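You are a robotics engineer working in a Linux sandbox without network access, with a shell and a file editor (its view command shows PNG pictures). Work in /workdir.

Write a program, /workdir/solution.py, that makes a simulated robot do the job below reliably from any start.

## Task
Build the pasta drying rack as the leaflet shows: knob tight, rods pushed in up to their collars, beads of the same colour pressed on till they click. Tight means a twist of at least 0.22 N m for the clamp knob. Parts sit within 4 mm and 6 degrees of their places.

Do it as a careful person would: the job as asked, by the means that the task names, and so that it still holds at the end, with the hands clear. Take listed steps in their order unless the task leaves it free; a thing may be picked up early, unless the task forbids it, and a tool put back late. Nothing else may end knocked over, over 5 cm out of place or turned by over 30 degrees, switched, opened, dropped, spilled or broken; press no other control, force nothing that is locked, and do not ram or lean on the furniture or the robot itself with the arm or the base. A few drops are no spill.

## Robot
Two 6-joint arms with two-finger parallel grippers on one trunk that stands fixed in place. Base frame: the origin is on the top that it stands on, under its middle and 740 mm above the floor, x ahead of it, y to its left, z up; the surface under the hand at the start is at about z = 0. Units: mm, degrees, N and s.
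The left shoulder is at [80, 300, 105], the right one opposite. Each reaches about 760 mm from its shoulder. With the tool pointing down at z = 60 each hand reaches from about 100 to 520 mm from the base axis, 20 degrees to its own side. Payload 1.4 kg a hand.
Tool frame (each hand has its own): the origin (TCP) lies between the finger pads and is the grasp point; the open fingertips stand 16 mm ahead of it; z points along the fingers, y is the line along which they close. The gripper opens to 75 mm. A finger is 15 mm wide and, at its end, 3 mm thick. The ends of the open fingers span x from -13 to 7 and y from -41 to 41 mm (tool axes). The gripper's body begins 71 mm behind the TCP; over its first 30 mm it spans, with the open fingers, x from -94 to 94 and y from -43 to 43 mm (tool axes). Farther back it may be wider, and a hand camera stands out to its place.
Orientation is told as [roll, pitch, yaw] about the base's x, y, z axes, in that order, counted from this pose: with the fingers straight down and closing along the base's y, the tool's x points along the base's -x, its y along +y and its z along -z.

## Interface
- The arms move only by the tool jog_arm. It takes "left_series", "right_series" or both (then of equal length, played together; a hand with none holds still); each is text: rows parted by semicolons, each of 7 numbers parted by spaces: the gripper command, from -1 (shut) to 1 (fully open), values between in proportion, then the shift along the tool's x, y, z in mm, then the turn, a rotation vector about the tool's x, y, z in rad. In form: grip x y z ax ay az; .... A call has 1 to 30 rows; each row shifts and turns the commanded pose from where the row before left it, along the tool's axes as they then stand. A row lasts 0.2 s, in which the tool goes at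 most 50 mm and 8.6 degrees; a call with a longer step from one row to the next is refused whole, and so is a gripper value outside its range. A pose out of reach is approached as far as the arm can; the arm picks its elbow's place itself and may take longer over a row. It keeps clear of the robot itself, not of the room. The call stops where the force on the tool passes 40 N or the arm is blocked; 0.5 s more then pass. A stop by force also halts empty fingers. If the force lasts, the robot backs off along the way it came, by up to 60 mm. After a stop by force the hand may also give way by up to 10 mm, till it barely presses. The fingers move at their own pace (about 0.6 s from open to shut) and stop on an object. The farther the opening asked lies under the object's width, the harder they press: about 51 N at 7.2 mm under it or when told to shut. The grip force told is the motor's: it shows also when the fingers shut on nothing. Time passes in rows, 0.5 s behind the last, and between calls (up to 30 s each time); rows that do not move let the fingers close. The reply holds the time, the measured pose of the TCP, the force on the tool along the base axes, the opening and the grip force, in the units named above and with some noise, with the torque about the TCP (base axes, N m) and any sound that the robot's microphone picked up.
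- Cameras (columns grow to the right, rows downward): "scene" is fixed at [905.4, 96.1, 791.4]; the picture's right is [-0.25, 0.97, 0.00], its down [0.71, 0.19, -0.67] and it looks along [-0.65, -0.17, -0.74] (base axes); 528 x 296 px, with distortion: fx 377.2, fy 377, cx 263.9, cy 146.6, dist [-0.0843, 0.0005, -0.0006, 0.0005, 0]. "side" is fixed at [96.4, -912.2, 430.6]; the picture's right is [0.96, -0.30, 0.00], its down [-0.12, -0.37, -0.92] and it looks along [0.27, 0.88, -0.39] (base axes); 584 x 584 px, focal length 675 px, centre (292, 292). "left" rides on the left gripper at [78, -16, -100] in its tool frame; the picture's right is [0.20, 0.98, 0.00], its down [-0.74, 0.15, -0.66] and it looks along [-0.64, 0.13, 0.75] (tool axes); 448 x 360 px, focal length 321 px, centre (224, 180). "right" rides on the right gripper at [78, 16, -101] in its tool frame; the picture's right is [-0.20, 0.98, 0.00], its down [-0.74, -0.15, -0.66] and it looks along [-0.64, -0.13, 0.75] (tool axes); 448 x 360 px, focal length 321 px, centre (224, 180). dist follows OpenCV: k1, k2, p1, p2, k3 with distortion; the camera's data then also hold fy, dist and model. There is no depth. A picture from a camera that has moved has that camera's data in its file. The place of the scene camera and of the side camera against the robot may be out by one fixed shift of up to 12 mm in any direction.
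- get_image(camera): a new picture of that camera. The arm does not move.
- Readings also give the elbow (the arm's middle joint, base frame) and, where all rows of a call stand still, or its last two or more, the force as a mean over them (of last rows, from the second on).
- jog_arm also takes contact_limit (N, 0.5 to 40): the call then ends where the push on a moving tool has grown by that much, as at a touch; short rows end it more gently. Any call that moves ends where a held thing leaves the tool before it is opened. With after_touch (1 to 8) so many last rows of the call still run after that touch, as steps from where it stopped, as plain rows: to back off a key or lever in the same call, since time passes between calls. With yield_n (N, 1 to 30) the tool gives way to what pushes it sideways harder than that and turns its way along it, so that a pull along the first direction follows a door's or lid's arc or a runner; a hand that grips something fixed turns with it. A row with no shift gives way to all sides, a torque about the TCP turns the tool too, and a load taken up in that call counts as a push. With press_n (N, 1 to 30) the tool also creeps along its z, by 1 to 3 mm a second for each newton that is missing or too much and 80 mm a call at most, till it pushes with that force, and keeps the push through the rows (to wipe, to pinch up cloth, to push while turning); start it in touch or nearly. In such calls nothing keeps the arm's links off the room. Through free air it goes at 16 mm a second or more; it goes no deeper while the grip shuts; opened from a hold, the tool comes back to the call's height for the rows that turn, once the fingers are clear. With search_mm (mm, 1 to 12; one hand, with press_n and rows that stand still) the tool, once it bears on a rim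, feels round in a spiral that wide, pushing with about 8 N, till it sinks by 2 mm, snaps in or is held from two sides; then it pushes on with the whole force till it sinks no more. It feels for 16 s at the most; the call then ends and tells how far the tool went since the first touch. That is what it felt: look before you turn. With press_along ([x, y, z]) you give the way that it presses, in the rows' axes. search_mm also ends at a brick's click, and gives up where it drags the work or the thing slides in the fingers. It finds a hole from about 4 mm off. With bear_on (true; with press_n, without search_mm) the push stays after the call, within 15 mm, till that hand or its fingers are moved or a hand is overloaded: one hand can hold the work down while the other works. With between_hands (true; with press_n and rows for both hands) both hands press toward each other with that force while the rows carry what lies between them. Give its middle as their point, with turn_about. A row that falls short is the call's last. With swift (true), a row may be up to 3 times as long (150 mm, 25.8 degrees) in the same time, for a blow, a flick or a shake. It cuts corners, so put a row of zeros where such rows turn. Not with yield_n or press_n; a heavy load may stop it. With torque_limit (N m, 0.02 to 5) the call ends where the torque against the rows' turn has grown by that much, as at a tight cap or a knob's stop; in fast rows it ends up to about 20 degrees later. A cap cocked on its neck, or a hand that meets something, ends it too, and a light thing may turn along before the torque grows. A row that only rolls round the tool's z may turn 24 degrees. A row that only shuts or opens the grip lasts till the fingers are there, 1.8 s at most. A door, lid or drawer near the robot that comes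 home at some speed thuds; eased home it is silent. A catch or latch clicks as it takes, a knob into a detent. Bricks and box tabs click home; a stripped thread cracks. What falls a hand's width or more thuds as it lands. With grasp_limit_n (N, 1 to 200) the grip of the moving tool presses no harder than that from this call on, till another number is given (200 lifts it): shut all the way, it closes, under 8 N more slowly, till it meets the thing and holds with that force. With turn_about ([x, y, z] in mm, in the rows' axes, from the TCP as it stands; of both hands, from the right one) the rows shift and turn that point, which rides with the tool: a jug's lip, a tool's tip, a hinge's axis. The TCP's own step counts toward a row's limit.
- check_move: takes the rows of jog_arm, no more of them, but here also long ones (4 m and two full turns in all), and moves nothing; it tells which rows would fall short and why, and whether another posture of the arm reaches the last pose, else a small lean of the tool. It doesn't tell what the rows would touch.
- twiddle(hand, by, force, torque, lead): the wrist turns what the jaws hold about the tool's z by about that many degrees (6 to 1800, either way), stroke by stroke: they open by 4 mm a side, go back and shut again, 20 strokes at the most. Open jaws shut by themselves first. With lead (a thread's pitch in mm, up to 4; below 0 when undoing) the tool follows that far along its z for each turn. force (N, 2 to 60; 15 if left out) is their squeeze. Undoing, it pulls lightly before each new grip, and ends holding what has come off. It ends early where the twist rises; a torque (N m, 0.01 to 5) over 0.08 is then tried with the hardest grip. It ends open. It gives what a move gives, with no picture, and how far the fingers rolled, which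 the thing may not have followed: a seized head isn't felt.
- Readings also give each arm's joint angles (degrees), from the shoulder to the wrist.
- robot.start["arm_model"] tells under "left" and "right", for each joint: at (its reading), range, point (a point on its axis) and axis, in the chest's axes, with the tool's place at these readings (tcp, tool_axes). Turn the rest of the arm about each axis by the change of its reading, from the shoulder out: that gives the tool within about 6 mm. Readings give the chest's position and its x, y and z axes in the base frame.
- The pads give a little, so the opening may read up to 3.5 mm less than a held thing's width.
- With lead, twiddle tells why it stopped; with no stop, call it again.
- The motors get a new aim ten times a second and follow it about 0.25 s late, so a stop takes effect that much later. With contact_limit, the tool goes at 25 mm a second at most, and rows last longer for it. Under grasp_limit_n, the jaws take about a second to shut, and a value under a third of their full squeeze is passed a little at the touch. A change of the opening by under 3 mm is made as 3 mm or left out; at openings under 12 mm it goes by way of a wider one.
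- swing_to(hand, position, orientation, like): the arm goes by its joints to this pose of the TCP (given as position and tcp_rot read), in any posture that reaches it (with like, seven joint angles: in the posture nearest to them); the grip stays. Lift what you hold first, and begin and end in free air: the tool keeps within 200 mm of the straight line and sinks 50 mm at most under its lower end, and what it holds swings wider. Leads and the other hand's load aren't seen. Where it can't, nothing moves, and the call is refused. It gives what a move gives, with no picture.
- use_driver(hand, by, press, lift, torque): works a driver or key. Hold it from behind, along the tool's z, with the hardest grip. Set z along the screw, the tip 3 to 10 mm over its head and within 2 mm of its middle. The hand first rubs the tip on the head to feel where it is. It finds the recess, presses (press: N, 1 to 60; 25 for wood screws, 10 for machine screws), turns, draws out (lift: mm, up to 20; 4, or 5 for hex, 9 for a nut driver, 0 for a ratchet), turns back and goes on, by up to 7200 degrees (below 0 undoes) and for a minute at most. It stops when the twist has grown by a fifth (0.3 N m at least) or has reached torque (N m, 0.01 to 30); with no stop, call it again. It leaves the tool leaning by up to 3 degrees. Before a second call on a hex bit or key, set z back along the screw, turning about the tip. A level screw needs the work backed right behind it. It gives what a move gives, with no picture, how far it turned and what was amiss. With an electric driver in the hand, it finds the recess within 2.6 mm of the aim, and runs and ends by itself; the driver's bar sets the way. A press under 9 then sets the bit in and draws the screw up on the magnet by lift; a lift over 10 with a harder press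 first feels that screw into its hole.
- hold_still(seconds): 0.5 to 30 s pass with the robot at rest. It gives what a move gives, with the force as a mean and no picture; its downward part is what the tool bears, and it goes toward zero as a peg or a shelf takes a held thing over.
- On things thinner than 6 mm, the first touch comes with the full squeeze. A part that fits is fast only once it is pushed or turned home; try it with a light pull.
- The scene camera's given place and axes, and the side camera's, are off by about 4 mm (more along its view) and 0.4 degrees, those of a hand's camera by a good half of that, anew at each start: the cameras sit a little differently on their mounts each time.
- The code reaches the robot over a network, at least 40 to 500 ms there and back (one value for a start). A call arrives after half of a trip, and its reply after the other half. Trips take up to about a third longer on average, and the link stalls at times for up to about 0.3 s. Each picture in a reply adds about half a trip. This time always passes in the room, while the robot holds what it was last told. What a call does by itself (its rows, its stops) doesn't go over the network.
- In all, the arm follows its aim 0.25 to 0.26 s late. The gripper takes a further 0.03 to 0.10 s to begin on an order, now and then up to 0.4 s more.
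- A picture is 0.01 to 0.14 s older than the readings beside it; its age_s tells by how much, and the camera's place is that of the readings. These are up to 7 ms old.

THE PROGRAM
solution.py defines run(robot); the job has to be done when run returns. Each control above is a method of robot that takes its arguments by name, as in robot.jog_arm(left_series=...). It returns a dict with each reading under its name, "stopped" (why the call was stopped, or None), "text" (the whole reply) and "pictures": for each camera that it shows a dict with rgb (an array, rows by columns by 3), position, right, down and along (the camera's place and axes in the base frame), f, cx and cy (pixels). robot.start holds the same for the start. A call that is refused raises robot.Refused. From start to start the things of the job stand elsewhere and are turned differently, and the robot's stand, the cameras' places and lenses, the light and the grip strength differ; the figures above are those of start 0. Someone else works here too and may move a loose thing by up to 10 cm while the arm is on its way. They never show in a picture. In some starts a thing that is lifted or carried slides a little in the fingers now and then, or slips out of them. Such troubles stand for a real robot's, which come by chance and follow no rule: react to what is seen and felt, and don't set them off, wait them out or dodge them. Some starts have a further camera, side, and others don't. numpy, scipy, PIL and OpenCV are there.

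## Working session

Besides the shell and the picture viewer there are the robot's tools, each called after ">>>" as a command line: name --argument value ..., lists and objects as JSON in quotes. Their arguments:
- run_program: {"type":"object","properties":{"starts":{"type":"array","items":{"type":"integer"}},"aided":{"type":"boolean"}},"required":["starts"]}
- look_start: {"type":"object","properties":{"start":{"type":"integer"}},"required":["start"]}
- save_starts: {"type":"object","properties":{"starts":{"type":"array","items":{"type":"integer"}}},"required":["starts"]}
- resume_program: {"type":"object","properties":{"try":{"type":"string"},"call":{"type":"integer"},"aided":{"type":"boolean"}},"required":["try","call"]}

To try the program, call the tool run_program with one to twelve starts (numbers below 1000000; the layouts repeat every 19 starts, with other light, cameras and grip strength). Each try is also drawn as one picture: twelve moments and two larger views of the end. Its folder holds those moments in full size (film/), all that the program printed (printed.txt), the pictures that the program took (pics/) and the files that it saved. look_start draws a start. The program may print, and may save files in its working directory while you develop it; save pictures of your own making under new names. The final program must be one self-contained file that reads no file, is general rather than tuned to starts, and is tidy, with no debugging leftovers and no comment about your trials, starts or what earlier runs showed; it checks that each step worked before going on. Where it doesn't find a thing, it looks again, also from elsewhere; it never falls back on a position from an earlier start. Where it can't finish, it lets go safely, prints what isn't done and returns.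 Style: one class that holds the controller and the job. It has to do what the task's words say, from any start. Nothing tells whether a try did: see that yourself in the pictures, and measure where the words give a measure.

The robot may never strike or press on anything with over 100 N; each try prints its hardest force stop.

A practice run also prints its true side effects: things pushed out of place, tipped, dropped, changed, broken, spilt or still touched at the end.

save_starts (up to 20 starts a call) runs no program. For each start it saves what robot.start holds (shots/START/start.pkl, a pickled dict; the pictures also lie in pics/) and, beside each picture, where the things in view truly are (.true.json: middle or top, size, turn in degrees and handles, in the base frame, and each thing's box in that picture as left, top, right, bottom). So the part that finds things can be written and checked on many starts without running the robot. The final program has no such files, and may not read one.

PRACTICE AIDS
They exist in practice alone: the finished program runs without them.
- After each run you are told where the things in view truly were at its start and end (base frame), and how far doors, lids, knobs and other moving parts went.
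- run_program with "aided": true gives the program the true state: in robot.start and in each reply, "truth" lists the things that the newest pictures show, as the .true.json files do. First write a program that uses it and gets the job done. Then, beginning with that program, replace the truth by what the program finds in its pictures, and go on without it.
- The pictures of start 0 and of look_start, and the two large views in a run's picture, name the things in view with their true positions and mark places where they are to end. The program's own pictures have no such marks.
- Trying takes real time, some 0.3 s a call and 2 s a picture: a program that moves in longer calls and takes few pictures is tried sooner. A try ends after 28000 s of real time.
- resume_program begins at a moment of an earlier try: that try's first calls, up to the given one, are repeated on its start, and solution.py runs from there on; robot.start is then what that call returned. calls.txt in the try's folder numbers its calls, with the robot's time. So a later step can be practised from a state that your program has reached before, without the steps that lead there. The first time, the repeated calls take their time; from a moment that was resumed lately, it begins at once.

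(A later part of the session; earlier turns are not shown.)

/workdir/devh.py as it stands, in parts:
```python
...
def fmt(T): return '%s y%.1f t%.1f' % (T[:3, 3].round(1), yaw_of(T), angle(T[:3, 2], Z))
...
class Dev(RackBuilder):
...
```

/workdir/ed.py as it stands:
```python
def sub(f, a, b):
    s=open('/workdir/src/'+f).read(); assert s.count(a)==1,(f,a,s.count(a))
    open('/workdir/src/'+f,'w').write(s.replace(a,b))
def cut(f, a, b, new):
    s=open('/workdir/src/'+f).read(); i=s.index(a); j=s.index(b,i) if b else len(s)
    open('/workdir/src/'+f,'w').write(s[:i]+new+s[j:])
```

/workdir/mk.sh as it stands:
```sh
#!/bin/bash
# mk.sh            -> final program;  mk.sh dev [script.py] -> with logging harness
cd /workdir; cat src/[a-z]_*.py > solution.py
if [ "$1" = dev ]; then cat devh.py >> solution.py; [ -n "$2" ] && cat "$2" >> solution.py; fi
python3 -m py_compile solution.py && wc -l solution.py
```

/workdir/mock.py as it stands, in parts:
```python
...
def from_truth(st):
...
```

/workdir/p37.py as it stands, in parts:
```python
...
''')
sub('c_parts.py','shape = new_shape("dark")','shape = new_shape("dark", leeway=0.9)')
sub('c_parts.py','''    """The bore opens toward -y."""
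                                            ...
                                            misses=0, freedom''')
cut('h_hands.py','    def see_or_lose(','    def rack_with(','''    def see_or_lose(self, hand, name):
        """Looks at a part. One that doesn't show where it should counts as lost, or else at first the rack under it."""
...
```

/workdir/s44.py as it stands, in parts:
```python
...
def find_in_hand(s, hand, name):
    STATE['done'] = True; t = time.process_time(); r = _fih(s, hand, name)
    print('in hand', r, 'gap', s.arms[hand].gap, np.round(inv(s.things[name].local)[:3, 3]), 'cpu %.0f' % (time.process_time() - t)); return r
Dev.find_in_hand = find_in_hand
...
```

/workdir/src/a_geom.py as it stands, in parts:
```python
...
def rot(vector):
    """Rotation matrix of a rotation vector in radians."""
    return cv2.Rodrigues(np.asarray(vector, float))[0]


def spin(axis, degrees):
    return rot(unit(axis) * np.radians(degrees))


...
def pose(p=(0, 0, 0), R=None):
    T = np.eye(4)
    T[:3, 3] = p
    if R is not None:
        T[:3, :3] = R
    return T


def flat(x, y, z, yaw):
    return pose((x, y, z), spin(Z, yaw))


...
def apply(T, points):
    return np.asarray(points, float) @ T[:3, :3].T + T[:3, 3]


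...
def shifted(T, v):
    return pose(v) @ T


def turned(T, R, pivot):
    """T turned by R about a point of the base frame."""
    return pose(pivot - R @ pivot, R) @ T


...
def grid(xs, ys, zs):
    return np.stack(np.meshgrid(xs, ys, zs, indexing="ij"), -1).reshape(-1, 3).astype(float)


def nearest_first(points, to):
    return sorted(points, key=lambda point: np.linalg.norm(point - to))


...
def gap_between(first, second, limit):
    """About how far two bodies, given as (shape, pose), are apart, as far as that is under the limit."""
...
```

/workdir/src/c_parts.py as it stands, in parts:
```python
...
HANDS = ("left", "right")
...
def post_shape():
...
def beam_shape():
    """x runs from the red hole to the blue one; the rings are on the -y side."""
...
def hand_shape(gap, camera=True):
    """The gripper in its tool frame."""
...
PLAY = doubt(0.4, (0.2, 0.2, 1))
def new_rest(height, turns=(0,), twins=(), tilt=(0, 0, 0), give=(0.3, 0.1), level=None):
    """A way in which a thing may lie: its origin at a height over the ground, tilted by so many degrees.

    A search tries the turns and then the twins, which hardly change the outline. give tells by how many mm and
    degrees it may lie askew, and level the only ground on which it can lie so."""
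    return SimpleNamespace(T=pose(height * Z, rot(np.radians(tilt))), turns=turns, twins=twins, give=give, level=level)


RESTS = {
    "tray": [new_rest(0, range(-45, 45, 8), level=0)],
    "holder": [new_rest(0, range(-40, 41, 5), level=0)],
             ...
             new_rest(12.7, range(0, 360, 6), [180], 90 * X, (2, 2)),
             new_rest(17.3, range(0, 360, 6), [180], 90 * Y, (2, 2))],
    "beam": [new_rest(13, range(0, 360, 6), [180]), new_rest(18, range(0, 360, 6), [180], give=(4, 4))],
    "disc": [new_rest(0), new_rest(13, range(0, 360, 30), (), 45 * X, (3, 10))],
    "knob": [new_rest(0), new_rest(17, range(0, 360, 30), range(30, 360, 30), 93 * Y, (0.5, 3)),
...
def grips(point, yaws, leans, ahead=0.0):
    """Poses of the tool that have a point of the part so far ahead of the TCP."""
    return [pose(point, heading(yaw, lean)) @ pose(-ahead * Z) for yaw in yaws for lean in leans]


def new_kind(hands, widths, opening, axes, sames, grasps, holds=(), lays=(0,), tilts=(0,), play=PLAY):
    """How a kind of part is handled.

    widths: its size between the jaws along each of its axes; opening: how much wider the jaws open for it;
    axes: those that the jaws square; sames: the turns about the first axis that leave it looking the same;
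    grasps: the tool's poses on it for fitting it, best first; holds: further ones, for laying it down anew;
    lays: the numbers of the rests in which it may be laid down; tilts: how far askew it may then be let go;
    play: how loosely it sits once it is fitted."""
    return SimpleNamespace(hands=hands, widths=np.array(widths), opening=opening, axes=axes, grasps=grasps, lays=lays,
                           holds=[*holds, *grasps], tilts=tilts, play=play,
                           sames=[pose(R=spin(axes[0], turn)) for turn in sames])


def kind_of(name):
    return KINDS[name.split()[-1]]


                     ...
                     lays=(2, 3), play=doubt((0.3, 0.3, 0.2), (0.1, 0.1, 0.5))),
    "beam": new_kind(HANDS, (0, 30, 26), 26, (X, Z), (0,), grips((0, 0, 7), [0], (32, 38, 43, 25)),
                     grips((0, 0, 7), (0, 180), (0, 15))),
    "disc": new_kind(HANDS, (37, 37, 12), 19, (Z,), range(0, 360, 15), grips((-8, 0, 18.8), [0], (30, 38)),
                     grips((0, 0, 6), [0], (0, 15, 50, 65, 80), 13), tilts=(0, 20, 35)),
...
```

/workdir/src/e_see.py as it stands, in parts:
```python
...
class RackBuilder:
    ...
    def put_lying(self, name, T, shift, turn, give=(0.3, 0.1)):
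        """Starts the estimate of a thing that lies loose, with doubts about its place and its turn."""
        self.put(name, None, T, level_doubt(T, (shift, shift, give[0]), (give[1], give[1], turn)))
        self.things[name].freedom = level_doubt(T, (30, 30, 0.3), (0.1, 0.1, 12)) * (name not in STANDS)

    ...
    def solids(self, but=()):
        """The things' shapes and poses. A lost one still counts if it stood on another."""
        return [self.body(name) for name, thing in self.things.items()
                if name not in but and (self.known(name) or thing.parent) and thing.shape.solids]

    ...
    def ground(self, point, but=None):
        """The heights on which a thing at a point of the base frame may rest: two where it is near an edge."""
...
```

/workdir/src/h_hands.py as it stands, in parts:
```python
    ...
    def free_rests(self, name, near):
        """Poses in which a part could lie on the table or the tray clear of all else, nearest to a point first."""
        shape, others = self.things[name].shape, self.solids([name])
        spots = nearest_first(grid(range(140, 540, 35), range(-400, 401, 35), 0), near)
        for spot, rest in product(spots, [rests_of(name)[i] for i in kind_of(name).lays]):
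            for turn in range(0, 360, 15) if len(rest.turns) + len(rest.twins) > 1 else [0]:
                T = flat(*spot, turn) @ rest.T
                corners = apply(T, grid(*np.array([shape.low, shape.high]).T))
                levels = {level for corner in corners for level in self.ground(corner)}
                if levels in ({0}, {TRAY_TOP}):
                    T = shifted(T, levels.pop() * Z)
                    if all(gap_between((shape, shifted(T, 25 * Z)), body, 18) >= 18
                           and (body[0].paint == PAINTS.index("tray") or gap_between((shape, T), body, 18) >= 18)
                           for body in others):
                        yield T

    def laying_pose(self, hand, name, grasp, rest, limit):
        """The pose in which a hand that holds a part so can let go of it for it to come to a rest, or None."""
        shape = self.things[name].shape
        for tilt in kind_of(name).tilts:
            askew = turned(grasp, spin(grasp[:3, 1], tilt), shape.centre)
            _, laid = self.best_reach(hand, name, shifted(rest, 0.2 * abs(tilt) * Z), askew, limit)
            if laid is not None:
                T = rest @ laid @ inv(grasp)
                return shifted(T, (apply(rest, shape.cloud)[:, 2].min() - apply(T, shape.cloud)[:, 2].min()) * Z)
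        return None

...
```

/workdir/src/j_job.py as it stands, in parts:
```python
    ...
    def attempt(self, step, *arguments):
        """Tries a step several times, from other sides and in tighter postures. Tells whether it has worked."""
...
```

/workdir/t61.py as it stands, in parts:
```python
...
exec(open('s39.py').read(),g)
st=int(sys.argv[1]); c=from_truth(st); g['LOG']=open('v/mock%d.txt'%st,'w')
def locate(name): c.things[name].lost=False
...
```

>>> run_program --starts '[480019,138,139,140]'

```text
start 480019: the program ran to its end; ended at 175 s after 72 calls; force stops 0; side effects: none; picture: runs/044_start480019/film.png
truly, at the start (base frame, mm): pasta rack base middle [222.0, 3.0, 15.0], turned -91.0 degrees; pasta rack post middle [325.0, 330.0, 95.0], turned -90.0 degrees; pasta rack beam middle [245.0, 165.0, 29.0], turned -90.0 degrees; clamp disc middle [270.0, 330.0, 22.0], turned -90.0 degrees; red drying rod middle [228.0, -234.0, 29.0], turned 0.0 degrees; yellow drying rod middle [278.0, -234.0, 29.0], turned 0.0 degrees; green drying rod middle [328.0, -234.0, 29.0], turned 0.0 degrees; blue drying rod middle [178.0, -234.0, 29.0], turned 0.0 degrees; clamp knob middle [259.0, 269.0, 31.0], turned -164.0 degrees; red end bead middle [160.0, 255.0, 26.0], turned 160.0 degrees; yellow end bead middle [215.0, 255.0, 26.0], turned 160.0 degrees; green end bead middle [160.0, 330.0, 26.0], turned 160.0 degrees; blue end bead middle [215.0, 330.0, 26.0], turned 160.0 degrees; pasta rack parts holder middle [245.0, 245.0, 9.0], turned -90.0 degrees; rod holder middle [252.0, -234.0, 15.0], turned -90.0 degrees; pasta drying rack leaflet middle [465.0, 10.0, 133.0], turned -90.0 degrees
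truly, at the end (base frame, mm): pasta rack base middle [222.0, 3.0, 15.0], turned -91.0 degrees; pasta rack post middle [222.0, 4.0, 99.0], turned -92.0 degrees; pasta rack beam middle [245.0, 165.0, 29.0], turned -90.0 degrees; clamp disc middle [270.0, 330.0, 22.0], turned -90.0 degrees; red drying rod middle [228.0, -234.0, 29.0], turned 0.0 degrees; yellow drying rod middle [278.0, -234.0, 29.0], turned 0.0 degrees; green drying rod middle [328.0, -234.0, 29.0], turned 0.0 degrees; blue drying rod middle [178.0, -234.0, 29.0], turned 0.0 degrees; clamp knob middle [259.0, 269.0, 31.0], turned -164.0 degrees; red end bead middle [160.0, 255.0, 26.0], turned 160.0 degrees; yellow end bead middle [215.0, 255.0, 26.0], turned 160.0 degrees; green end bead middle [160.0, 330.0, 26.0], turned 160.0 degrees; blue end bead middle [215.0, 330.0, 26.0], turned 160.0 degrees; rod holder middle [252.0, -234.0, 15.0], turned -90.0 degrees; pasta drying rack leaflet middle [465.0, 10.0, 133.0], turned -90.0 degrees; pasta rack parts holder middle [245.0, 245.0, 9.0], turned -90.0 degrees
staged 6 30 5 hand left grasp [ -1.  -0. 116.] 24 gap 25.3
post True
calls 72 pics 26 cpu 82

start 138: the program ran to its end; ended at 196 s after 79 calls; force stops 0; side effects: none; picture: runs/044_start138/film.png
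truly, at the start (base frame, mm): pasta rack base middle [312.0, -37.0, 15.0], turned -83.0 degrees; pasta rack post middle [413.0, 276.0, 95.0], turned -90.0 degrees; pasta rack beam middle [332.0, 112.0, 29.0], turned -90.0 degrees; clamp disc middle [358.0, 276.0, 22.0], turned -90.0 degrees; red drying rod middle [316.0, -284.0, 29.0], turned 2.0 degrees; yellow drying rod middle [366.0, -283.0, 29.0], turned 2.0 degrees; green drying rod middle [416.0, -281.0, 29.0], turned 2.0 degrees; blue drying rod middle [266.0, -286.0, 29.0], turned 2.0 degrees; clamp knob middle [349.0, 204.0, 31.0], turned -55.0 degrees; red end bead middle [248.0, 202.0, 26.0], turned 159.0 degrees; yellow end bead middle [303.0, 202.0, 26.0], turned 159.0 degrees; green end bead middle [248.0, 277.0, 26.0], turned 159.0 degrees; blue end bead middle [303.0, 277.0, 26.0], turned 159.0 degrees; rod holder middle [340.0, -284.0, 15.0], turned -88.0 degrees; pasta rack parts holder middle [332.0, 192.0, 9.0], turned -90.0 degrees; pasta drying rack leaflet middle [565.0, -40.0, 133.0], turned -90.0 degrees
truly, at the end (base frame, mm): pasta rack base middle [312.0, -37.0, 15.0], turned -83.0 degrees; pasta rack post middle [312.0, -36.0, 99.0], turned -83.0 degrees; pasta rack beam middle [332.0, 112.0, 29.0], turned -90.0 degrees; clamp disc middle [358.0, 276.0, 22.0], turned -90.0 degrees; red drying rod middle [316.0, -284.0, 29.0], turned 2.0 degrees; yellow drying rod middle [366.0, -283.0, 29.0], turned 2.0 degrees; green drying rod middle [416.0, -281.0, 29.0], turned 2.0 degrees; blue drying rod middle [266.0, -286.0, 29.0], turned 2.0 degrees; clamp knob middle [349.0, 204.0, 31.0], turned -55.0 degrees; red end bead middle [248.0, 202.0, 26.0], turned 159.0 degrees; yellow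 end bead middle [303.0, 202.0, 26.0], turned 159.0 degrees; green end bead middle [248.0, 277.0, 26.0], turned 159.0 degrees; blue end bead middle [303.0, 277.0, 26.0], turned 159.0 degrees; rod holder middle [340.0, -284.0, 15.0], turned -88.0 degrees; pasta drying rack leaflet middle [565.0, -40.0, 133.0], turned -90.0 degrees; pasta rack parts holder middle [332.0, 192.0, 9.0], turned -90.0 degrees
staged 28 -30 6 hand left grasp [  1.   0. 115.] 31 gap 25.6
in hand True gap 15.4 [  7.   0. 151.] cpu 26
Trouble: the post slid in the fingers
post True
calls 79 pics 29 cpu 102

start 139: the program ran to its end; ended at 373 s after 75 calls; force stops 0; side effects: none; picture: runs/044_start139/film.png
truly, at the start (base frame, mm): pasta rack base middle [387.0, -1.0, 15.0], turned -93.0 degrees; pasta rack post middle [452.0, 331.0, 95.0], turned -86.0 degrees; pasta rack beam middle [385.0, 160.0, 29.0], turned -86.0 degrees; clamp disc middle [491.0, 264.0, 22.0], turned 158.0 degrees; red drying rod middle [369.0, -305.0, 29.0], turned -3.0 degrees; yellow drying rod middle [419.0, -308.0, 29.0], turned -3.0 degrees; green drying rod middle [469.0, -311.0, 29.0], turned -3.0 degrees; blue drying rod middle [319.0, -302.0, 29.0], turned -3.0 degrees; clamp knob middle [396.0, 239.0, 31.0], turned -30.0 degrees; red end bead middle [293.0, 244.0, 26.0], turned 164.0 degrees; yellow end bead middle [348.0, 248.0, 26.0], turned 164.0 degrees; green end bead middle [288.0, 318.0, 26.0], turned 164.0 degrees; blue end bead middle [342.0, 322.0, 26.0], turned 164.0 degrees; rod holder middle [393.0, -306.0, 15.0], turned -93.0 degrees; pasta rack parts holder middle [379.0, 240.0, 9.0], turned -86.0 degrees; pasta drying rack leaflet middle [617.0, -1.0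, 133.0], turned -91.0 degrees
truly, at the end (base frame, mm): pasta rack base middle [387.0, -1.0, 15.0], turned -93.0 degrees; pasta rack post middle [271.0, 40.0, 35.0], turned 177.0 degrees; pasta rack beam middle [385.0, 160.0, 29.0], turned -86.0 degrees; clamp disc middle [491.0, 264.0, 22.0], turned 158.0 degrees; red drying rod middle [369.0, -305.0, 29.0], turned -3.0 degrees; yellow drying rod middle [419.0, -308.0, 29.0], turned -3.0 degrees; green drying rod middle [469.0, -311.0, 29.0], turned -3.0 degrees; blue drying rod middle [319.0, -302.0, 29.0], turned -3.0 degrees; clamp knob middle [396.0, 239.0, 31.0], turned -30.0 degrees; red end bead middle [293.0, 244.0, 26.0], turned 164.0 degrees; yellow end bead middle [348.0, 248.0, 26.0], turned 164.0 degrees; green end bead middle [288.0, 318.0, 26.0], turned 164.0 degrees; blue end bead middle [342.0, 322.0, 26.0], turned 164.0 degrees; pasta rack parts holder middle [379.0, 240.0, 9.0], turned -86.0 degrees; rod holder middle [393.0, -306.0, 15.0], turned -93.0 degrees
staged 22 30 5 hand left grasp [  0.   0. 116.] 25 gap 25.5
Trouble: the post slipped out of the fingers
Trouble: the post is nowhere to be seen
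Trouble: the post is nowhere to be seen
Trouble: the post is nowhere to be seen
Trouble: the post is nowhere to be seen
Trouble: the post is nowhere to be seen
Trouble: the post is nowhere to be seen
Trouble: the post is nowhere to be seen
Trouble: the post is nowhere to be seen
Trouble: the post is nowhere to be seen
post False
calls 75 pics 26 cpu 295

start 140: the program ran to its end; ended at 156 s after 65 calls; force stops 0; side effects: none; picture: runs/044_start140/film.png
truly, at the start (base frame, mm): pasta rack base middle [365.0, 19.0, 15.0], turned -96.0 degrees; pasta rack post middle [460.0, 330.0, 95.0], turned -89.0 degrees; pasta rack beam middle [384.0, 164.0, 29.0], turned -89.0 degrees; clamp disc middle [405.0, 329.0, 22.0], turned -89.0 degrees; red drying rod middle [373.0, -308.0, 29.0], turned -1.0 degrees; yellow drying rod middle [423.0, -308.0, 29.0], turned -1.0 degrees; green drying rod middle [473.0, -309.0, 29.0], turned -1.0 degrees; blue drying rod middle [323.0, -307.0, 29.0], turned -1.0 degrees; clamp knob middle [449.0, 236.0, 31.0], turned 77.0 degrees; red end bead middle [297.0, 252.0, 26.0], turned 161.0 degrees; yellow end bead middle [352.0, 253.0, 26.0], turned 161.0 degrees; green end bead middle [295.0, 327.0, 26.0], turned 161.0 degrees; blue end bead middle [350.0, 328.0, 26.0], turned 161.0 degrees; rod holder middle [398.0, -308.0, 15.0], turned -91.0 degrees; pasta rack parts holder middle [382.0, 244.0, 9.0], turned -89.0 degrees; pasta drying rack leaflet middle [615.0, 10.0, 133.0], turned -90.0 degrees
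truly, at the end (base frame, mm): pasta rack base middle [365.0, 19.0, 15.0], turned -96.0 degrees; pasta rack post middle [366.0, 19.0, 99.0], turned -96.0 degrees; pasta rack beam middle [384.0, 164.0, 29.0], turned -89.0 degrees; clamp disc middle [405.0, 329.0, 22.0], turned -89.0 degrees; red drying rod middle [373.0, -308.0, 29.0], turned -1.0 degrees; yellow drying rod middle [423.0, -308.0, 29.0], turned -1.0 degrees; green drying rod middle [473.0, -309.0, 29.0], turned -1.0 degrees; blue drying rod middle [323.0, -307.0, 29.0], turned -1.0 degrees; clamp knob middle [449.0, 236.0, 31.0], turned 77.0 degrees; red end bead middle [297.0, 252.0, 26.0], turned 161.0 degrees; yellow end bead middle [352.0, 253.0, 26.0], turned 161.0 degrees; green end bead middle [295.0, 327.0, 26.0], turned 161.0 degrees; blue end bead middle [350.0, 328.0, 26.0], turned 161.0 degrees; rod holder middle [398.0, -308.0, 15.0], turned -91.0 degrees; pasta drying rack leaflet middle [615.0, 10.0, 133.0], turned -90.0 degrees; pasta rack parts holder middle [382.0, 244.0, 9.0], turned -89.0 degrees
staged 22 30 5 hand left grasp [  2.  -0. 116.] 25 gap 25.4
in hand True gap 15.3 [  5.  -0. 147.] cpu 26
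Trouble: the post slid in the fingers
post True
calls 65 pics 25 cpu 99
```

```bash
cd /workdir && cp -r src src_bak44 && ls runs/044_start139/pics | grep png | tail -9 | tr '\n' ' ' && python3 -c "
import cv2,numpy as np,glob
fs=sorted(glob.glob('runs/044_start139/pics/*_[lr]*.png'))[-7:-4]
cv2.imwrite('v/a.png',np.hstack([cv2.resize(cv2.imread(f),(358,288),interpolation=cv2.INTER_AREA) for f in fs]))
"; sed -n '/def trouble/,/def route/p' src/f_move.py; sed -n '/def clearance/,/def /p' src/f_move.py
```

```text
051_left.png 064_right.png 067_right.png 070_right.png 073_right.png 075_right.png 079_left.png 083_right.png 086_right.png     def trouble(self, hand, poses, obstacles, gap):
        """How awkward it is to take the tool through the poses: 0 with room all round, infinite if it can't be."""
        arm, postures = self.arms[hand], [None]
        for T in poses:
            postures.append(self.aim(hand, T, postures[-1]))
            if postures[-1] is None:
                return np.inf
        room = min(joint_room(arm, q) for q in postures[1:])
        clear = min(self.clearance(hand, q, obstacles, 8, gap, False) for q in postures[1:])
        return np.inf if clear < 0.5 else max(12 - room, 0) ** 2 / 10 + (8 - clear) ** 2 / 5

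    def route(self, hand, goal, margin):
    def clearance(self, hand, q, obstacles, limit, gap=None, load=True):
        """The least distance, up to the limit, of the arm and its load from the obstacles, the table and itself."""
        bodies = self.bodies(hand, q, gap)
        moving = bodies[-1:] + (self.load(hand, bodies[-1][1]) if load else [])
        T, _, _, links = chain(self.arms[hand], q)
        for own in zip(self.arms[hand].links[:2], links):
            limit = gap_between((bodies[-1][0], T), own, limit + self.guard) - self.guard
        for body in moving:
            limit = min(limit, apply(body[1], body[0].cloud)[:, 2].min())
        for body, own in product(moving[1:], bodies[:2]):
            limit = gap_between(body, own, limit)
        for body, obstacle in product(moving + bodies[1:-1], obstacles):
            guard = min(body[0].guard, obstacle[0].guard)
            limit = gap_between(body, obstacle, limit + guard) - guard
        return limit

    def trouble(self, hand, poses, obstacles, gap):
```

View /workdir/v/a.png

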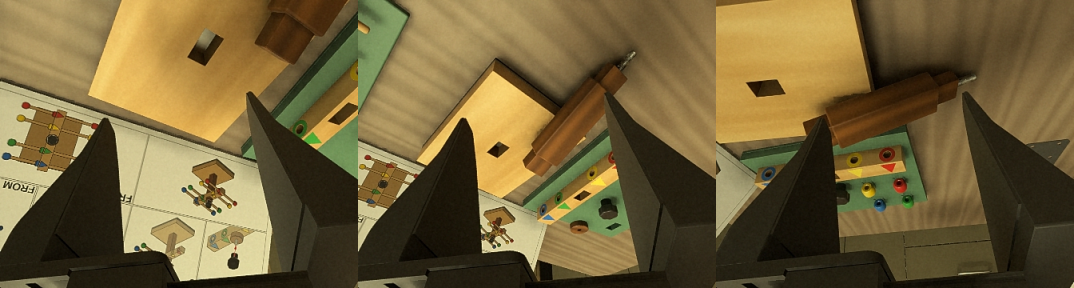

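```bash
cd /workdir && python3 - <<'E'
from ed import *
sub('c_parts.py','''RESTS = {
    "tray"''','''def propped_rests(shape, tilts):
    """Ways in which a long part may lie with one end propped up on something."""
    return [new_rest(-(shape.cloud @ rot(np.radians(tilt))[2]).min(), range(0, 360, 6), (), tilt, (4, 4))
            for tilt in tilts]


RESTS = {
    "tray"''')
sub('c_parts.py','''             new_rest(17.3, range(0, 360, 6), [180], 90 * Y, (2, 2))],
    "beam": [new_rest(13, range(0, 360, 6), [180]), new_rest(18, range(0, 360, 6), [180], give=(4, 4))],
''','''             new_rest(17.3, range(0, 360, 6), [180], 90 * Y, (2, 2)),
             *propped_rests(post_shape(), [tilt * axis for tilt in (73, 82, 99, 109) for axis in (X, Y)])],
    "beam": [new_rest(13, range(0, 360, 6), [180]), new_rest(18, range(0, 360, 6), [180], give=(4, 4)),
             *(new_rest(15, range(0, 360, 6), [180], roll * X, (3, 3)) for roll in (90, -90)),
             *propped_rests(beam_shape(), [tilt * Y for tilt in (-10, 10)])],
''')
sub('c_parts.py','''lays=(0,), tilts=(0,), play=PLAY):''','''lays=(0,), tilts=(0,), edge=None, play=PLAY):''')
sub('c_parts.py','''how far askew it may then be let go;
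    play: how loosely it sits once it is fitted."""''','''how far askew it may then be let go,
    about the jaws' line or else about an edge of its own; play: how loosely it sits once it is fitted."""''')
sub('c_parts.py','tilts=tilts, play=play,','tilts=tilts, edge=edge, play=play,')
sub('c_parts.py','''    "beam": new_kind(HANDS, (0, 30, 26), 26, (X, Z), (0,), grips((0, 0, 7), [0], (32, 38, 43, 25)),
                     grips((0, 0, 7), (0, 180), (0, 15))),
''','''    "beam": new_kind(HANDS, (0, 30, 26), 20, (X, Z), (0,), grips((0, 0, 7), [0], (32, 38, 43, 25)),
                     grips((0, 0, 7), (0, 180), (0, 15))
                     + [pose(R=spin(X, roll)) @ hold for roll in (90, -90) for hold in grips(4 * Z, (0, 180), [0], 16)],
                     tilts=(0, 40, -40), edge=X),
''')
sub('h_hands.py','''        shape = self.things[name].shape
        for tilt in kind_of(name).tilts:
            askew = turned(grasp, spin(grasp[:3, 1], tilt), shape.centre)
''','''        kind, shape = kind_of(name), self.things[name].shape
        for tilt in kind.tilts:
            askew = turned(grasp, spin(grasp[:3, 1] if kind.edge is None else kind.edge, tilt), shape.centre)
''')
E
awk 'length>120' src/*.py; ./mk.sh dev; cat > t66.py <<'E'
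from mock import *
for st in map(int,sys.argv[1:]):
  for case in range(4):
    c=from_truth(st); g=Dev.attempt.__globals__; g['LOG']=open('v/mock%d.txt'%st,'w')
    c.attempt(c.fit,'post')
    rng=np.random.default_rng(st*10+case); rest=RESTS['beam'][2+case%2]; sh=c.things['beam'].shape
    for _ in range(3000):
        p=np.array([rng.uniform(150,480),rng.uniform(-120,200),0]); T=flat(*p,rng.uniform(0,360))@rest.T
        T=shifted(T,c.ground(p)[0]*Z)
        if all(gap_between((sh,shifted(T,1*Z)),b,5)>0.3 for b in c.solids(['beam'])): break
    c.put_lying('beam',T,1,1); t=time.process_time(); n=c.robot.n
    lay=c.lay; c.lay=lambda h,nm,T,r:(print('   lay',h,fmt(T)),lay(h,nm,T,r))
    print(st,case,fmt(T)); r=c.attempt(c.fit_beam); print('   ->',r,'calls',c.robot.n-n,'cpu %.0f'%(time.process_time()-t),flush=True)
E
(timeout 400 python3 t66.py 5 8 > m0.txt 2>&1 & timeout 400 python3 t66.py 3 12 > m1.txt 2>&1; wait); cat m0.txt m1.txt | cut -c1-150
```

```text
2459 solution.py
5 0 [273.3 106.1  31. ] y22.1 t90.0
   lay left [490.  370.   19.6] y90.0 t40.0
   -> True calls 33 cpu 32
5 1 [206.1  35.5  45. ] y127.9 t90.0
   lay left [490.  335.   19.6] y-75.0 t40.0
   -> True calls 34 cpu 29
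5 2 [353.2  63.8  31. ] y-173.0 t90.0
   lay left [490.  370.   19.6] y90.0 t40.0
   -> True calls 33 cpu 34
3 0 [187.3 -71.5  45. ] y-6.0 t90.0
   lay right [ 420.  -330.    19.6] y75.0 t40.0
   -> True calls 45 cpu 35
3 1 [166.9 -63.5  45. ] y-7.7 t90.0
   lay right [ 490.  -295.    19.6] y-15.0 t40.0
   -> True calls 45 cpu 35
3 2 [270.6  69.3  45. ] y16.8 t90.0
   lay left [490.  335.   19.6] y30.0 t40.0
   -> True calls 31 cpu 32
3 3 [233.9  68.4  45. ] y129.3 t90.0
   lay right [ 490.  -295.    19.6] y-15.0 t40.0
   -> True calls 33 cpu 31
12 0 [ 431.7 -101.7   45. ] y90.4 t90.0
   lay right [175.   90.   19.6] y-120.0 t40.0
   -> True calls 31 cpu 26
12 1 [296.7   3.8  45. ] y77.1 t90.0
   lay right [175.   90.   19.6] y60.0 t40.0
   -> True calls 32 cpu 19
12 2 [432.1  47.3  45. ] y128.1 t90.0
Trouble: no hand can move the beam
Trouble: no hand can move the beam
Trouble: no hand can move the beam
Trouble: 'Fake' object has no attribute 'get_image'
Trouble: 'Fake' object has no attribute 'get_image'
Trouble: 'Fake' object has no attribute 'get_image'
Trouble: 'Fake' object has no attribute 'get_image'
Trouble: 'Fake' object has no attribute 'get_image'
Trouble: 'Fake' object has no attribute 'get_image'
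Trouble: 'Fake' object has no attribute 'get_image'
   -> False calls 23 cpu 2
12 3 [210.8 -63.7  15. ] y-67.6 t90.0
   lay right [140.  195.   19.6] y15.0 t40.0
Trouble: there is no way to the beam
Trouble: there is no way to the beam
Trouble: there is no way to the beam
Trouble: there is no way to the beam
Trouble: there is no way to the beam
Trouble: there is no way to the beam
Trouble: there is no way to the beam
Trouble: there is no way to the beam
Trouble: there is no way to the beam
Trouble: there is no way to the beam
   -> False calls 33 cpu 28
```

```bash
cd /workdir && python3 - <<'E'
from ed import *
sub('c_parts.py','''                     grips((0, 0, 7), (0, 180), (0, 15))
                     + [pose(R=spin(X, roll)) @ hold for roll in (90, -90) for hold in grips(4 * Z, (0, 180), [0], 16)],
''','''                     grips((0, 0, 7), (0, 180), (0, 15)) + [pose(R=spin(X, roll)) @ hold for roll in (90, -90)
                                                            for hold in grips(4 * Z, (0, 180), (0, 18, 35), 14)],
''')
E
./mk.sh dev; sed -i 's/for case in range(4):/for case in map(int,os.environ.get("C","0123")):/; s/print(st,case,fmt(T));/print(st,case,fmt(T),[(h,round(angle(q[:3,2],-T[2,:3]))) for h,q in c.takes_of("beam")],flush=True);/' t66.py
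(C=3 timeout 100 python3 t66.py 5 12 > m0.txt 2>&1 & C=2 timeout 100 python3 t66.py 12 8 5 > m1.txt 2>&1; wait); cat m0.txt m1.txt | cut -c1-190 | uniq; grep -n "MOST_TROUBLE" src/e_see.py; sed -n '/^def strain/,/^def /p' src/d_arm.py
```

```text
2459 solution.py
5 3 [403.7 -26.6  45. ] y108.5 t90.0 [('left', 18), ('left', 35), ('right', 35), ('right', 18), ('right', 0)]
12 2 [432.1  47.3  45. ] y128.1 t90.0 [('left', 18), ('left', 35)]
8:MOST_TROUBLE, GOOD_RACK, EASIEST_RACK = 40.0, 20.0, 10.0
def strain(arm, T):
    """A quick rating of a tool pose: low with level jaws and fingers that point down and away from the arm's foot."""
    if T[2, 2] > 0.3 or abs(T[2, 1]) > 0.8:
        return np.inf
    return 12 * abs(T[2, 1]) + abs(wrap(heading_of(T) - bearing(arm, T[:3, 3]))) / 30


def solve_joints(arm, T, q=None):
```

```bash
cd /workdir && cat > t67.py <<'E'
from mock import *
sh=beam_shape()
for ahead,z in ((16,4),(16,3),(17,4)):
  for lean in (0,18,35):
    g=pose(R=spin(X,90))@grips(z*Z,[0],[lean],ahead)[0]
    depth=apply(pose(R=spin(X,-90))@g,hand_shape(26).cloud)[:,2].min()
    r=[]
    for tilt in (34,37,40,43):
        best=[]
        for s in (1,-1):
            a=turned(g,spin(X,s*tilt),sh.centre); T=pose((13+0.2*tilt)*Z)@a
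            best.append(apply(T,hand_shape(46).cloud)[:,2].min())
        r.append(round(max(best),1))
    print(ahead,z,lean,'deepest %.1f'%depth,r)
E
python3 t67.py
```

```text
16 4 0 deepest 4.0 [np.float64(0.8), np.float64(2.4), np.float64(4.0), np.float64(5.6)]
16 4 18 deepest 2.0 [np.float64(-0.3), np.float64(1.2), np.float64(2.7), np.float64(4.3)]
16 4 35 deepest 0.3 [np.float64(-1.2), np.float64(0.2), np.float64(1.6), np.float64(3.1)]
16 3 0 deepest 3.0 [np.float64(0.3), np.float64(1.8), np.float64(3.3), np.float64(4.9)]
16 3 18 deepest 1.0 [np.float64(-0.9), np.float64(0.6), np.float64(2.0), np.float64(3.6)]
16 3 35 deepest -0.7 [np.float64(-1.8), np.float64(-0.4), np.float64(1.0), np.float64(2.4)]
17 4 0 deepest 5.0 [np.float64(1.4), np.float64(3.0), np.float64(4.6), np.float64(6.3)]
17 4 18 deepest 3.0 [np.float64(0.2), np.float64(1.7), np.float64(3.3), np.float64(4.9)]
17 4 35 deepest 1.1 [np.float64(-0.8), np.float64(0.6), np.float64(2.1), np.float64(3.7)]
```

```bash
cd /workdir && python3 - <<'E'
from ed import *
sub('c_parts.py','grips(4 * Z, (0, 180), (0, 18, 35), 14)','grips(4 * Z, (0, 180), (0, 18, 35), 16)')
sub('h_hands.py','''        spots = nearest_first(grid(range(140, 540, 35), range(-400, 401, 35), 0), near)
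''','''        spots = [spot for spot in nearest_first(grid(range(140, 540, 35), range(-400, 401, 35), 0), near)
                 if all(np.linalg.norm((spot - arm.foot)[:2]) > 150 for arm in self.arms.values())]
''')
E
./mk.sh dev; (C=3 timeout 130 python3 t66.py 5 12 8 > m0.txt 2>&1 & C=2 timeout 130 python3 t66.py 12 8 1 > m1.txt 2>&1; wait); cat m0.txt m1.txt | cut -c1-190 | uniq
```

```text
2460 solution.py
5 3 [403.7 -26.6  45. ] y108.5 t90.0 [('left', 18), ('left', 35), ('right', 35), ('right', 18), ('right', 0)]
   lay right [140.  160.   19.6] y75.0 t40.0
   -> True calls 31 cpu 17
12 3 [210.8 -63.7  15. ] y-67.6 t90.0 [('left', 18), ('left', 35), ('left', 0), ('right', 0), ('right', 18), ('right', 35)]
   lay left [210.   55.   19.6] y-105.0 t40.0
   -> True calls 29 cpu 23
8 3 [346.6  36.8  31. ] y-156.7 t90.0 [('right', 18), ('right', 35), ('left', 18), ('left', 35), ('left', 0), ('left', 0)]
   lay left [140.  -15.   19.6] y90.0 t40.0
   -> True calls 30 cpu 15
12 2 [432.1  47.3  45. ] y128.1 t90.0 [('left', 18), ('left', 35)]
   lay left [210.   55.   19.6] y75.0 t40.0
   -> True calls 32 cpu 25
8 2 [223.9 -22.3  45. ] y-17.2 t90.0 [('left', 18), ('right', 18), ('right', 0)]
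```

```bash
cd /workdir && ls && wc -l src/*.py && cat mk.sh && cat s44.py && cat t66.py
```

```text
__pycache__
adv.py
b33.sh
b33b.sh
b62.sh
beads0.pkl
beads1.pkl
beadsh0.pkl
beadsh1.pkl
bench.py
cal5.pkl
cal5b.pkl
chk41.py
chk42.py
cr.py
dev.py
devh.py
dims.json
e1.py
ed.py
ex1.py
ex10.py
ex11.py
ex12.py
ex13.py
ex14.py
ex15.py
ex16.py
ex17.py
ex18.py
ex2.py
ex3.py
ex4.py
ex5.py
ex6.py
ex7.py
ex8.py
ex9.py
ex_head.py
fitdims.py
kb
kb0.txt
kb1.txt
kbench.py
kin.py
knobpx.pkl
lg.sh
lib.py
m0.txt
m1.txt
m42.py
mk.sh
mock.py
mont.py
mv.py
off.py
oprec.py
p37.py
pics
pm.py
rerec.py
runs
s39.py
s44.py
s_a.py
s_chk.py
s_rub.py
sb
sb0.txt
sb1.txt
sbench.py
sbf.py
sh.py
shapes_dev.py
shots
solution.py
src
src_bak31
src_bak33
src_bak35
src_bak36
src_bak37
src_bak38
src_bak40
src_bak41
src_bak44
st.sh
start0
sv.py
t1.py
t10.py
t11.py
t12.py
t13.py
t14.py
t15.py
t16.py
t17.py
t18.py
t19.py
t2.py
t20.py
t21.py
t22.py
t23.py
t24.py
t25.py
t26.py
t27.py
t28.py
t29.py
t3.py
t30.py
t31.py
t32.py
t33.py
t34.py
t35.py
t4.py
t40.py
t40a.txt
t40b.txt
t41.py
t42.py
t42a.txt
t42b.txt
t43.py
t44.py
t45.py
t46.py
t47.py
t48.py
t49.py
t5.py
t50.py
t51.py
t52.py
t52a.txt
t52b.txt
t53.py
t54.py
t55.py
t56.py
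t56.txt
t57.py
t5b.py
t6.py
t60.py
t61.py
t62.py
t63.py
t64.py
t65.py
t66.py
t67.py
t7.py
t8.py
t9.py
unused.py
v
v1.py
var.py
   333 src/a_geom.py
   200 src/b_vision.py
   255 src/c_parts.py
   118 src/d_arm.py
   331 src/e_see.py
   283 src/f_move.py
   153 src/g_find.py
   193 src/h_hands.py
   233 src/i_fit.py
   237 src/j_job.py
     4 src/z_run.py
  2340 total
#!/bin/bash
# mk.sh            -> final program;  mk.sh dev [script.py] -> with logging harness
cd /workdir; cat src/[a-z]_*.py > solution.py
if [ "$1" = dev ]; then cat devh.py >> solution.py; [ -n "$2" ] && cat "$2" >> solution.py; fi
python3 -m py_compile solution.py && wc -l solution.py
CKS = False
STATE = dict(done=False, looks=0)
_bring = Dev.bring
def bring(s, name):
    hand, local = _bring(s, name)
    if name == 'post' and not STATE['done']:
        STATE['done'] = True
        up, aside, gap = VARIANTS[s.robot.start['left_position'][0].__round__() % len(VARIANTS)]
        print('staged', up, aside, gap, 'hand', hand, 'grasp', np.round(inv(s.things[name].local)[:3, 3]), round(angle(s.place(hand)[:3, 2], -Z)), 'gap', s.arms[hand].gap)
        s.move(hand, shifted(s.place(hand), (aside, 0, up)), 8)
        s.set_gap(hand, s.arms[hand].gap + gap); s.set_gap(hand, 0); s.pause(hand, 3)
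        s.move(hand, shifted(s.place(hand), (-aside, 0, 5)), 8)
    return hand, local
Dev.bring = bring
_look_for = Dev.look_for
def look_for(s, name, spot):
    STATE['looks'] += 1
    return STATE['looks'] < 8 and _look_for(s, name, spot)
Dev.look_for = look_for
_fih = Dev.find_in_hand
def find_in_hand(s, hand, name):
    STATE['done'] = True; t = time.process_time(); r = _fih(s, hand, name)
    print('in hand', r, 'gap', s.arms[hand].gap, np.round(inv(s.things[name].local)[:3, 3]), 'cpu %.0f' % (time.process_time() - t)); return r
Dev.find_in_hand = find_in_hand
VARIANTS = [(22, 30, 5), (6, 30, 5), (28, -30, 6)]
def script(c):
    c.attempt(c.survey); print('post', c.attempt(c.fit, 'post'))
from mock import *
for st in map(int,sys.argv[1:]):
  for case in map(int,os.environ.get("C","0123")):
    c=from_truth(st); g=Dev.attempt.__globals__; g['LOG']=open('v/mock%d.txt'%st,'w')
    c.attempt(c.fit,'post')
    rng=np.random.default_rng(st*10+case); rest=RESTS['beam'][2+case%2]; sh=c.things['beam'].shape
    for _ in range(3000):
        p=np.array([rng.uniform(150,480),rng.uniform(-120,200),0]); T=flat(*p,rng.uniform(0,360))@rest.T
        T=shifted(T,c.ground(p)[0]*Z)
        if all(gap_between((sh,shifted(T,1*Z)),b,5)>0.3 for b in c.solids(['beam'])): break
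    c.put_lying('beam',T,1,1); t=time.process_time(); n=c.robot.n
    lay=c.lay; c.lay=lambda h,nm,T,r:(print('   lay',h,fmt(T)),lay(h,nm,T,r))
    print(st,case,fmt(T),[(h,round(angle(q[:3,2],-T[2,:3]))) for h,q in c.takes_of("beam")],flush=True); r=c.attempt(c.fit_beam); print('   ->',r,'calls',c.robot.n-n,'cpu %.0f'%(time.process_time()-t),flush=True)
```

```bash
cd /workdir && diff -r src_bak41 src
```

```text
diff -r src_bak41/c_parts.py src/c_parts.py
148a149,154
> def propped_rests(shape, tilts):
>     """Ways in which a long part may lie with one end propped up on something."""
>     return [new_rest(-(shape.cloud @ rot(np.radians(tilt))[2]).min(), range(0, 360, 6), (), tilt, (4, 4))
>             for tilt in tilts]
> 
> 
157,158c163,167
<              new_rest(17.3, range(0, 360, 6), [180], 90 * Y, (2, 2))],
<     "beam": [new_rest(13, range(0, 360, 6), [180]), new_rest(18, range(0, 360, 6), [180], give=(4, 4))],
---
>              new_rest(17.3, range(0, 360, 6), [180], 90 * Y, (2, 2)),
>              *propped_rests(post_shape(), [tilt * axis for tilt in (73, 82, 99, 109) for axis in (X, Y)])],
>     "beam": [new_rest(13, range(0, 360, 6), [180]), new_rest(18, range(0, 360, 6), [180], give=(4, 4)),
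>              *(new_rest(15, range(0, 360, 6), [180], roll * X, (3, 3)) for roll in (90, -90)),
>              *propped_rests(beam_shape(), [tilt * Y for tilt in (-10, 10)])],
176c185
< def new_kind(hands, widths, opening, axes, sames, grasps, holds=(), lays=(0,), tilts=(0,), play=PLAY):
---
> def new_kind(hands, widths, opening, axes, sames, grasps, holds=(), lays=(0,), tilts=(0,), edge=None, play=PLAY):
182,183c191,192
<     lays: the numbers of the rests in which it may be laid down; tilts: how far askew it may then be let go;
<     play: how loosely it sits once it is fitted."""
---
>     lays: the numbers of the rests in which it may be laid down; tilts: how far askew it may then be let go,
>     about the jaws' line or else about an edge of its own; play: how loosely it sits once it is fitted."""
185c194
<                            holds=[*holds, *grasps], tilts=tilts, play=play,
---
>                            holds=[*holds, *grasps], tilts=tilts, edge=edge, play=play,
215,216c224,227
<     "beam": new_kind(HANDS, (0, 30, 26), 26, (X, Z), (0,), grips((0, 0, 7), [0], (32, 38, 43, 25)),
<                      grips((0, 0, 7), (0, 180), (0, 15))),
---
>     "beam": new_kind(HANDS, (0, 30, 26), 20, (X, Z), (0,), grips((0, 0, 7), [0], (32, 38, 43, 25)),
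>                      grips((0, 0, 7), (0, 180), (0, 15)) + [pose(R=spin(X, roll)) @ hold for roll in (90, -90)
>                                                             for hold in grips(4 * Z, (0, 180), (0, 18, 35), 16)],
>                      tilts=(0, 40, -40), edge=X),
diff -r src_bak41/d_arm.py src/d_arm.py
6c6
< FULL_GAP = 75.0
---
> FULL_GAP, EMPTY_GAP = 75.0, 3.0
diff -r src_bak41/f_move.py src/f_move.py
144,145c144,148
<         """A part has left the jaws: it stays in its hole if it was far enough in, and else it has to be found again."""
<         seat, self.arms[hand].held = SEATS[name], None
---
>         """A part has slipped. It stays in its hole if it was far enough in, or the jaws may have caught it again
>         where it is thinner; else it has to be searched for."""
>         seat, arm = SEATS[name], self.arms[hand]
>         arm.held = None
>         self.pause(hand, 3)
147a151,152
>         elif arm.gap > EMPTY_GAP and self.find_in_hand(hand, name):
>             need(False, f"the {name} slid in the fingers")
150a156
>             self.set_gap(hand, arm.width)
159,160c165,166
<     def pause(self, hand, rows=1, **options):
<         return self.drive({hand: [self.arms[hand].command] * rows}, **options)
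---
>     def pause(self, hand, rows=1):
>         return self.drive({hand: [self.arms[hand].command] * rows})
228c234
<     def set_gap(self, hand, gap, force=None):
---
>     def set_gap(self, hand, gap):
230c236
<         return self.pause(hand, **({"grasp_limit_n": force} if force else {}))
---
>         self.pause(hand)
diff -r src_bak41/g_find.py src/g_find.py
127a128,145
>     def find_in_hand(self, hand, name):
>         """Searches for a part that has slid down and swung between the jaws. Tells whether it shows there."""
>         view, pads, shape = self.picture(hand), self.place(hand) @ pose(10 * Z), self.things[name].shape
>         blockers, across, fits = self.blockers(view, name), pads[:3, 1], []
>         down = across[2] * across - Z
>         for drop, aside, swing in product(range(0, 64, 7), range(-21, 22, 7), range(-80, 81, 10)):
>             T = shifted(self.place(name), drop * down + aside * np.cross(across, down))
>             T = turned(T, spin(across, swing), pads[:3, 3])
>             if gap_between((POINT, pads), (shape, T), 8) < 8:
>                 axes = adjoint(inv(T) @ pads)
>                 fits.append(fit_edges(view, shape, T, T, axes @ doubt((5, 1.5, 5), (3, 5, 3)) @ axes.T, blockers, 9))
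>         fit = max(filter(None, fits), key=lambda fit: fit.match * fit.count ** 0.3, default=None)
>         if fit is None or fit.match < 0.55:
>             return False
>         self.put(name, None, fit.T, doubt(0, 0))
>         self.take_in_hand(hand, name)
>         return True
> 
diff -r src_bak41/h_hands.py src/h_hands.py
48c48,49
<         spots = nearest_first(grid(range(140, 540, 35), range(-400, 401, 35), 0), near)
---
>         spots = [spot for spot in nearest_first(grid(range(140, 540, 35), range(-400, 401, 35), 0), near)
>                  if all(np.linalg.norm((spot - arm.foot)[:2]) > 150 for arm in self.arms.values())]
63,65c64,66
<         shape = self.things[name].shape
<         for tilt in kind_of(name).tilts:
<             askew = turned(grasp, spin(grasp[:3, 1], tilt), shape.centre)
---
>         kind, shape = kind_of(name), self.things[name].shape
>         for tilt in kind.tilts:
>             askew = turned(grasp, spin(grasp[:3, 1] if kind.edge is None else kind.edge, tilt), shape.centre)
diff -r src_bak41/i_fit.py src/i_fit.py
91c91,93
<         need(any(view[name] for view in seen), f"the {name} does not show in the fingers")
---
>         if not any(view[name] for view in seen):
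>             need(name not in self.fitted and self.find_in_hand(hand, name), f"the {name} does not show in the fingers")
>             need(False, f"the {name} slid in the fingers")
```

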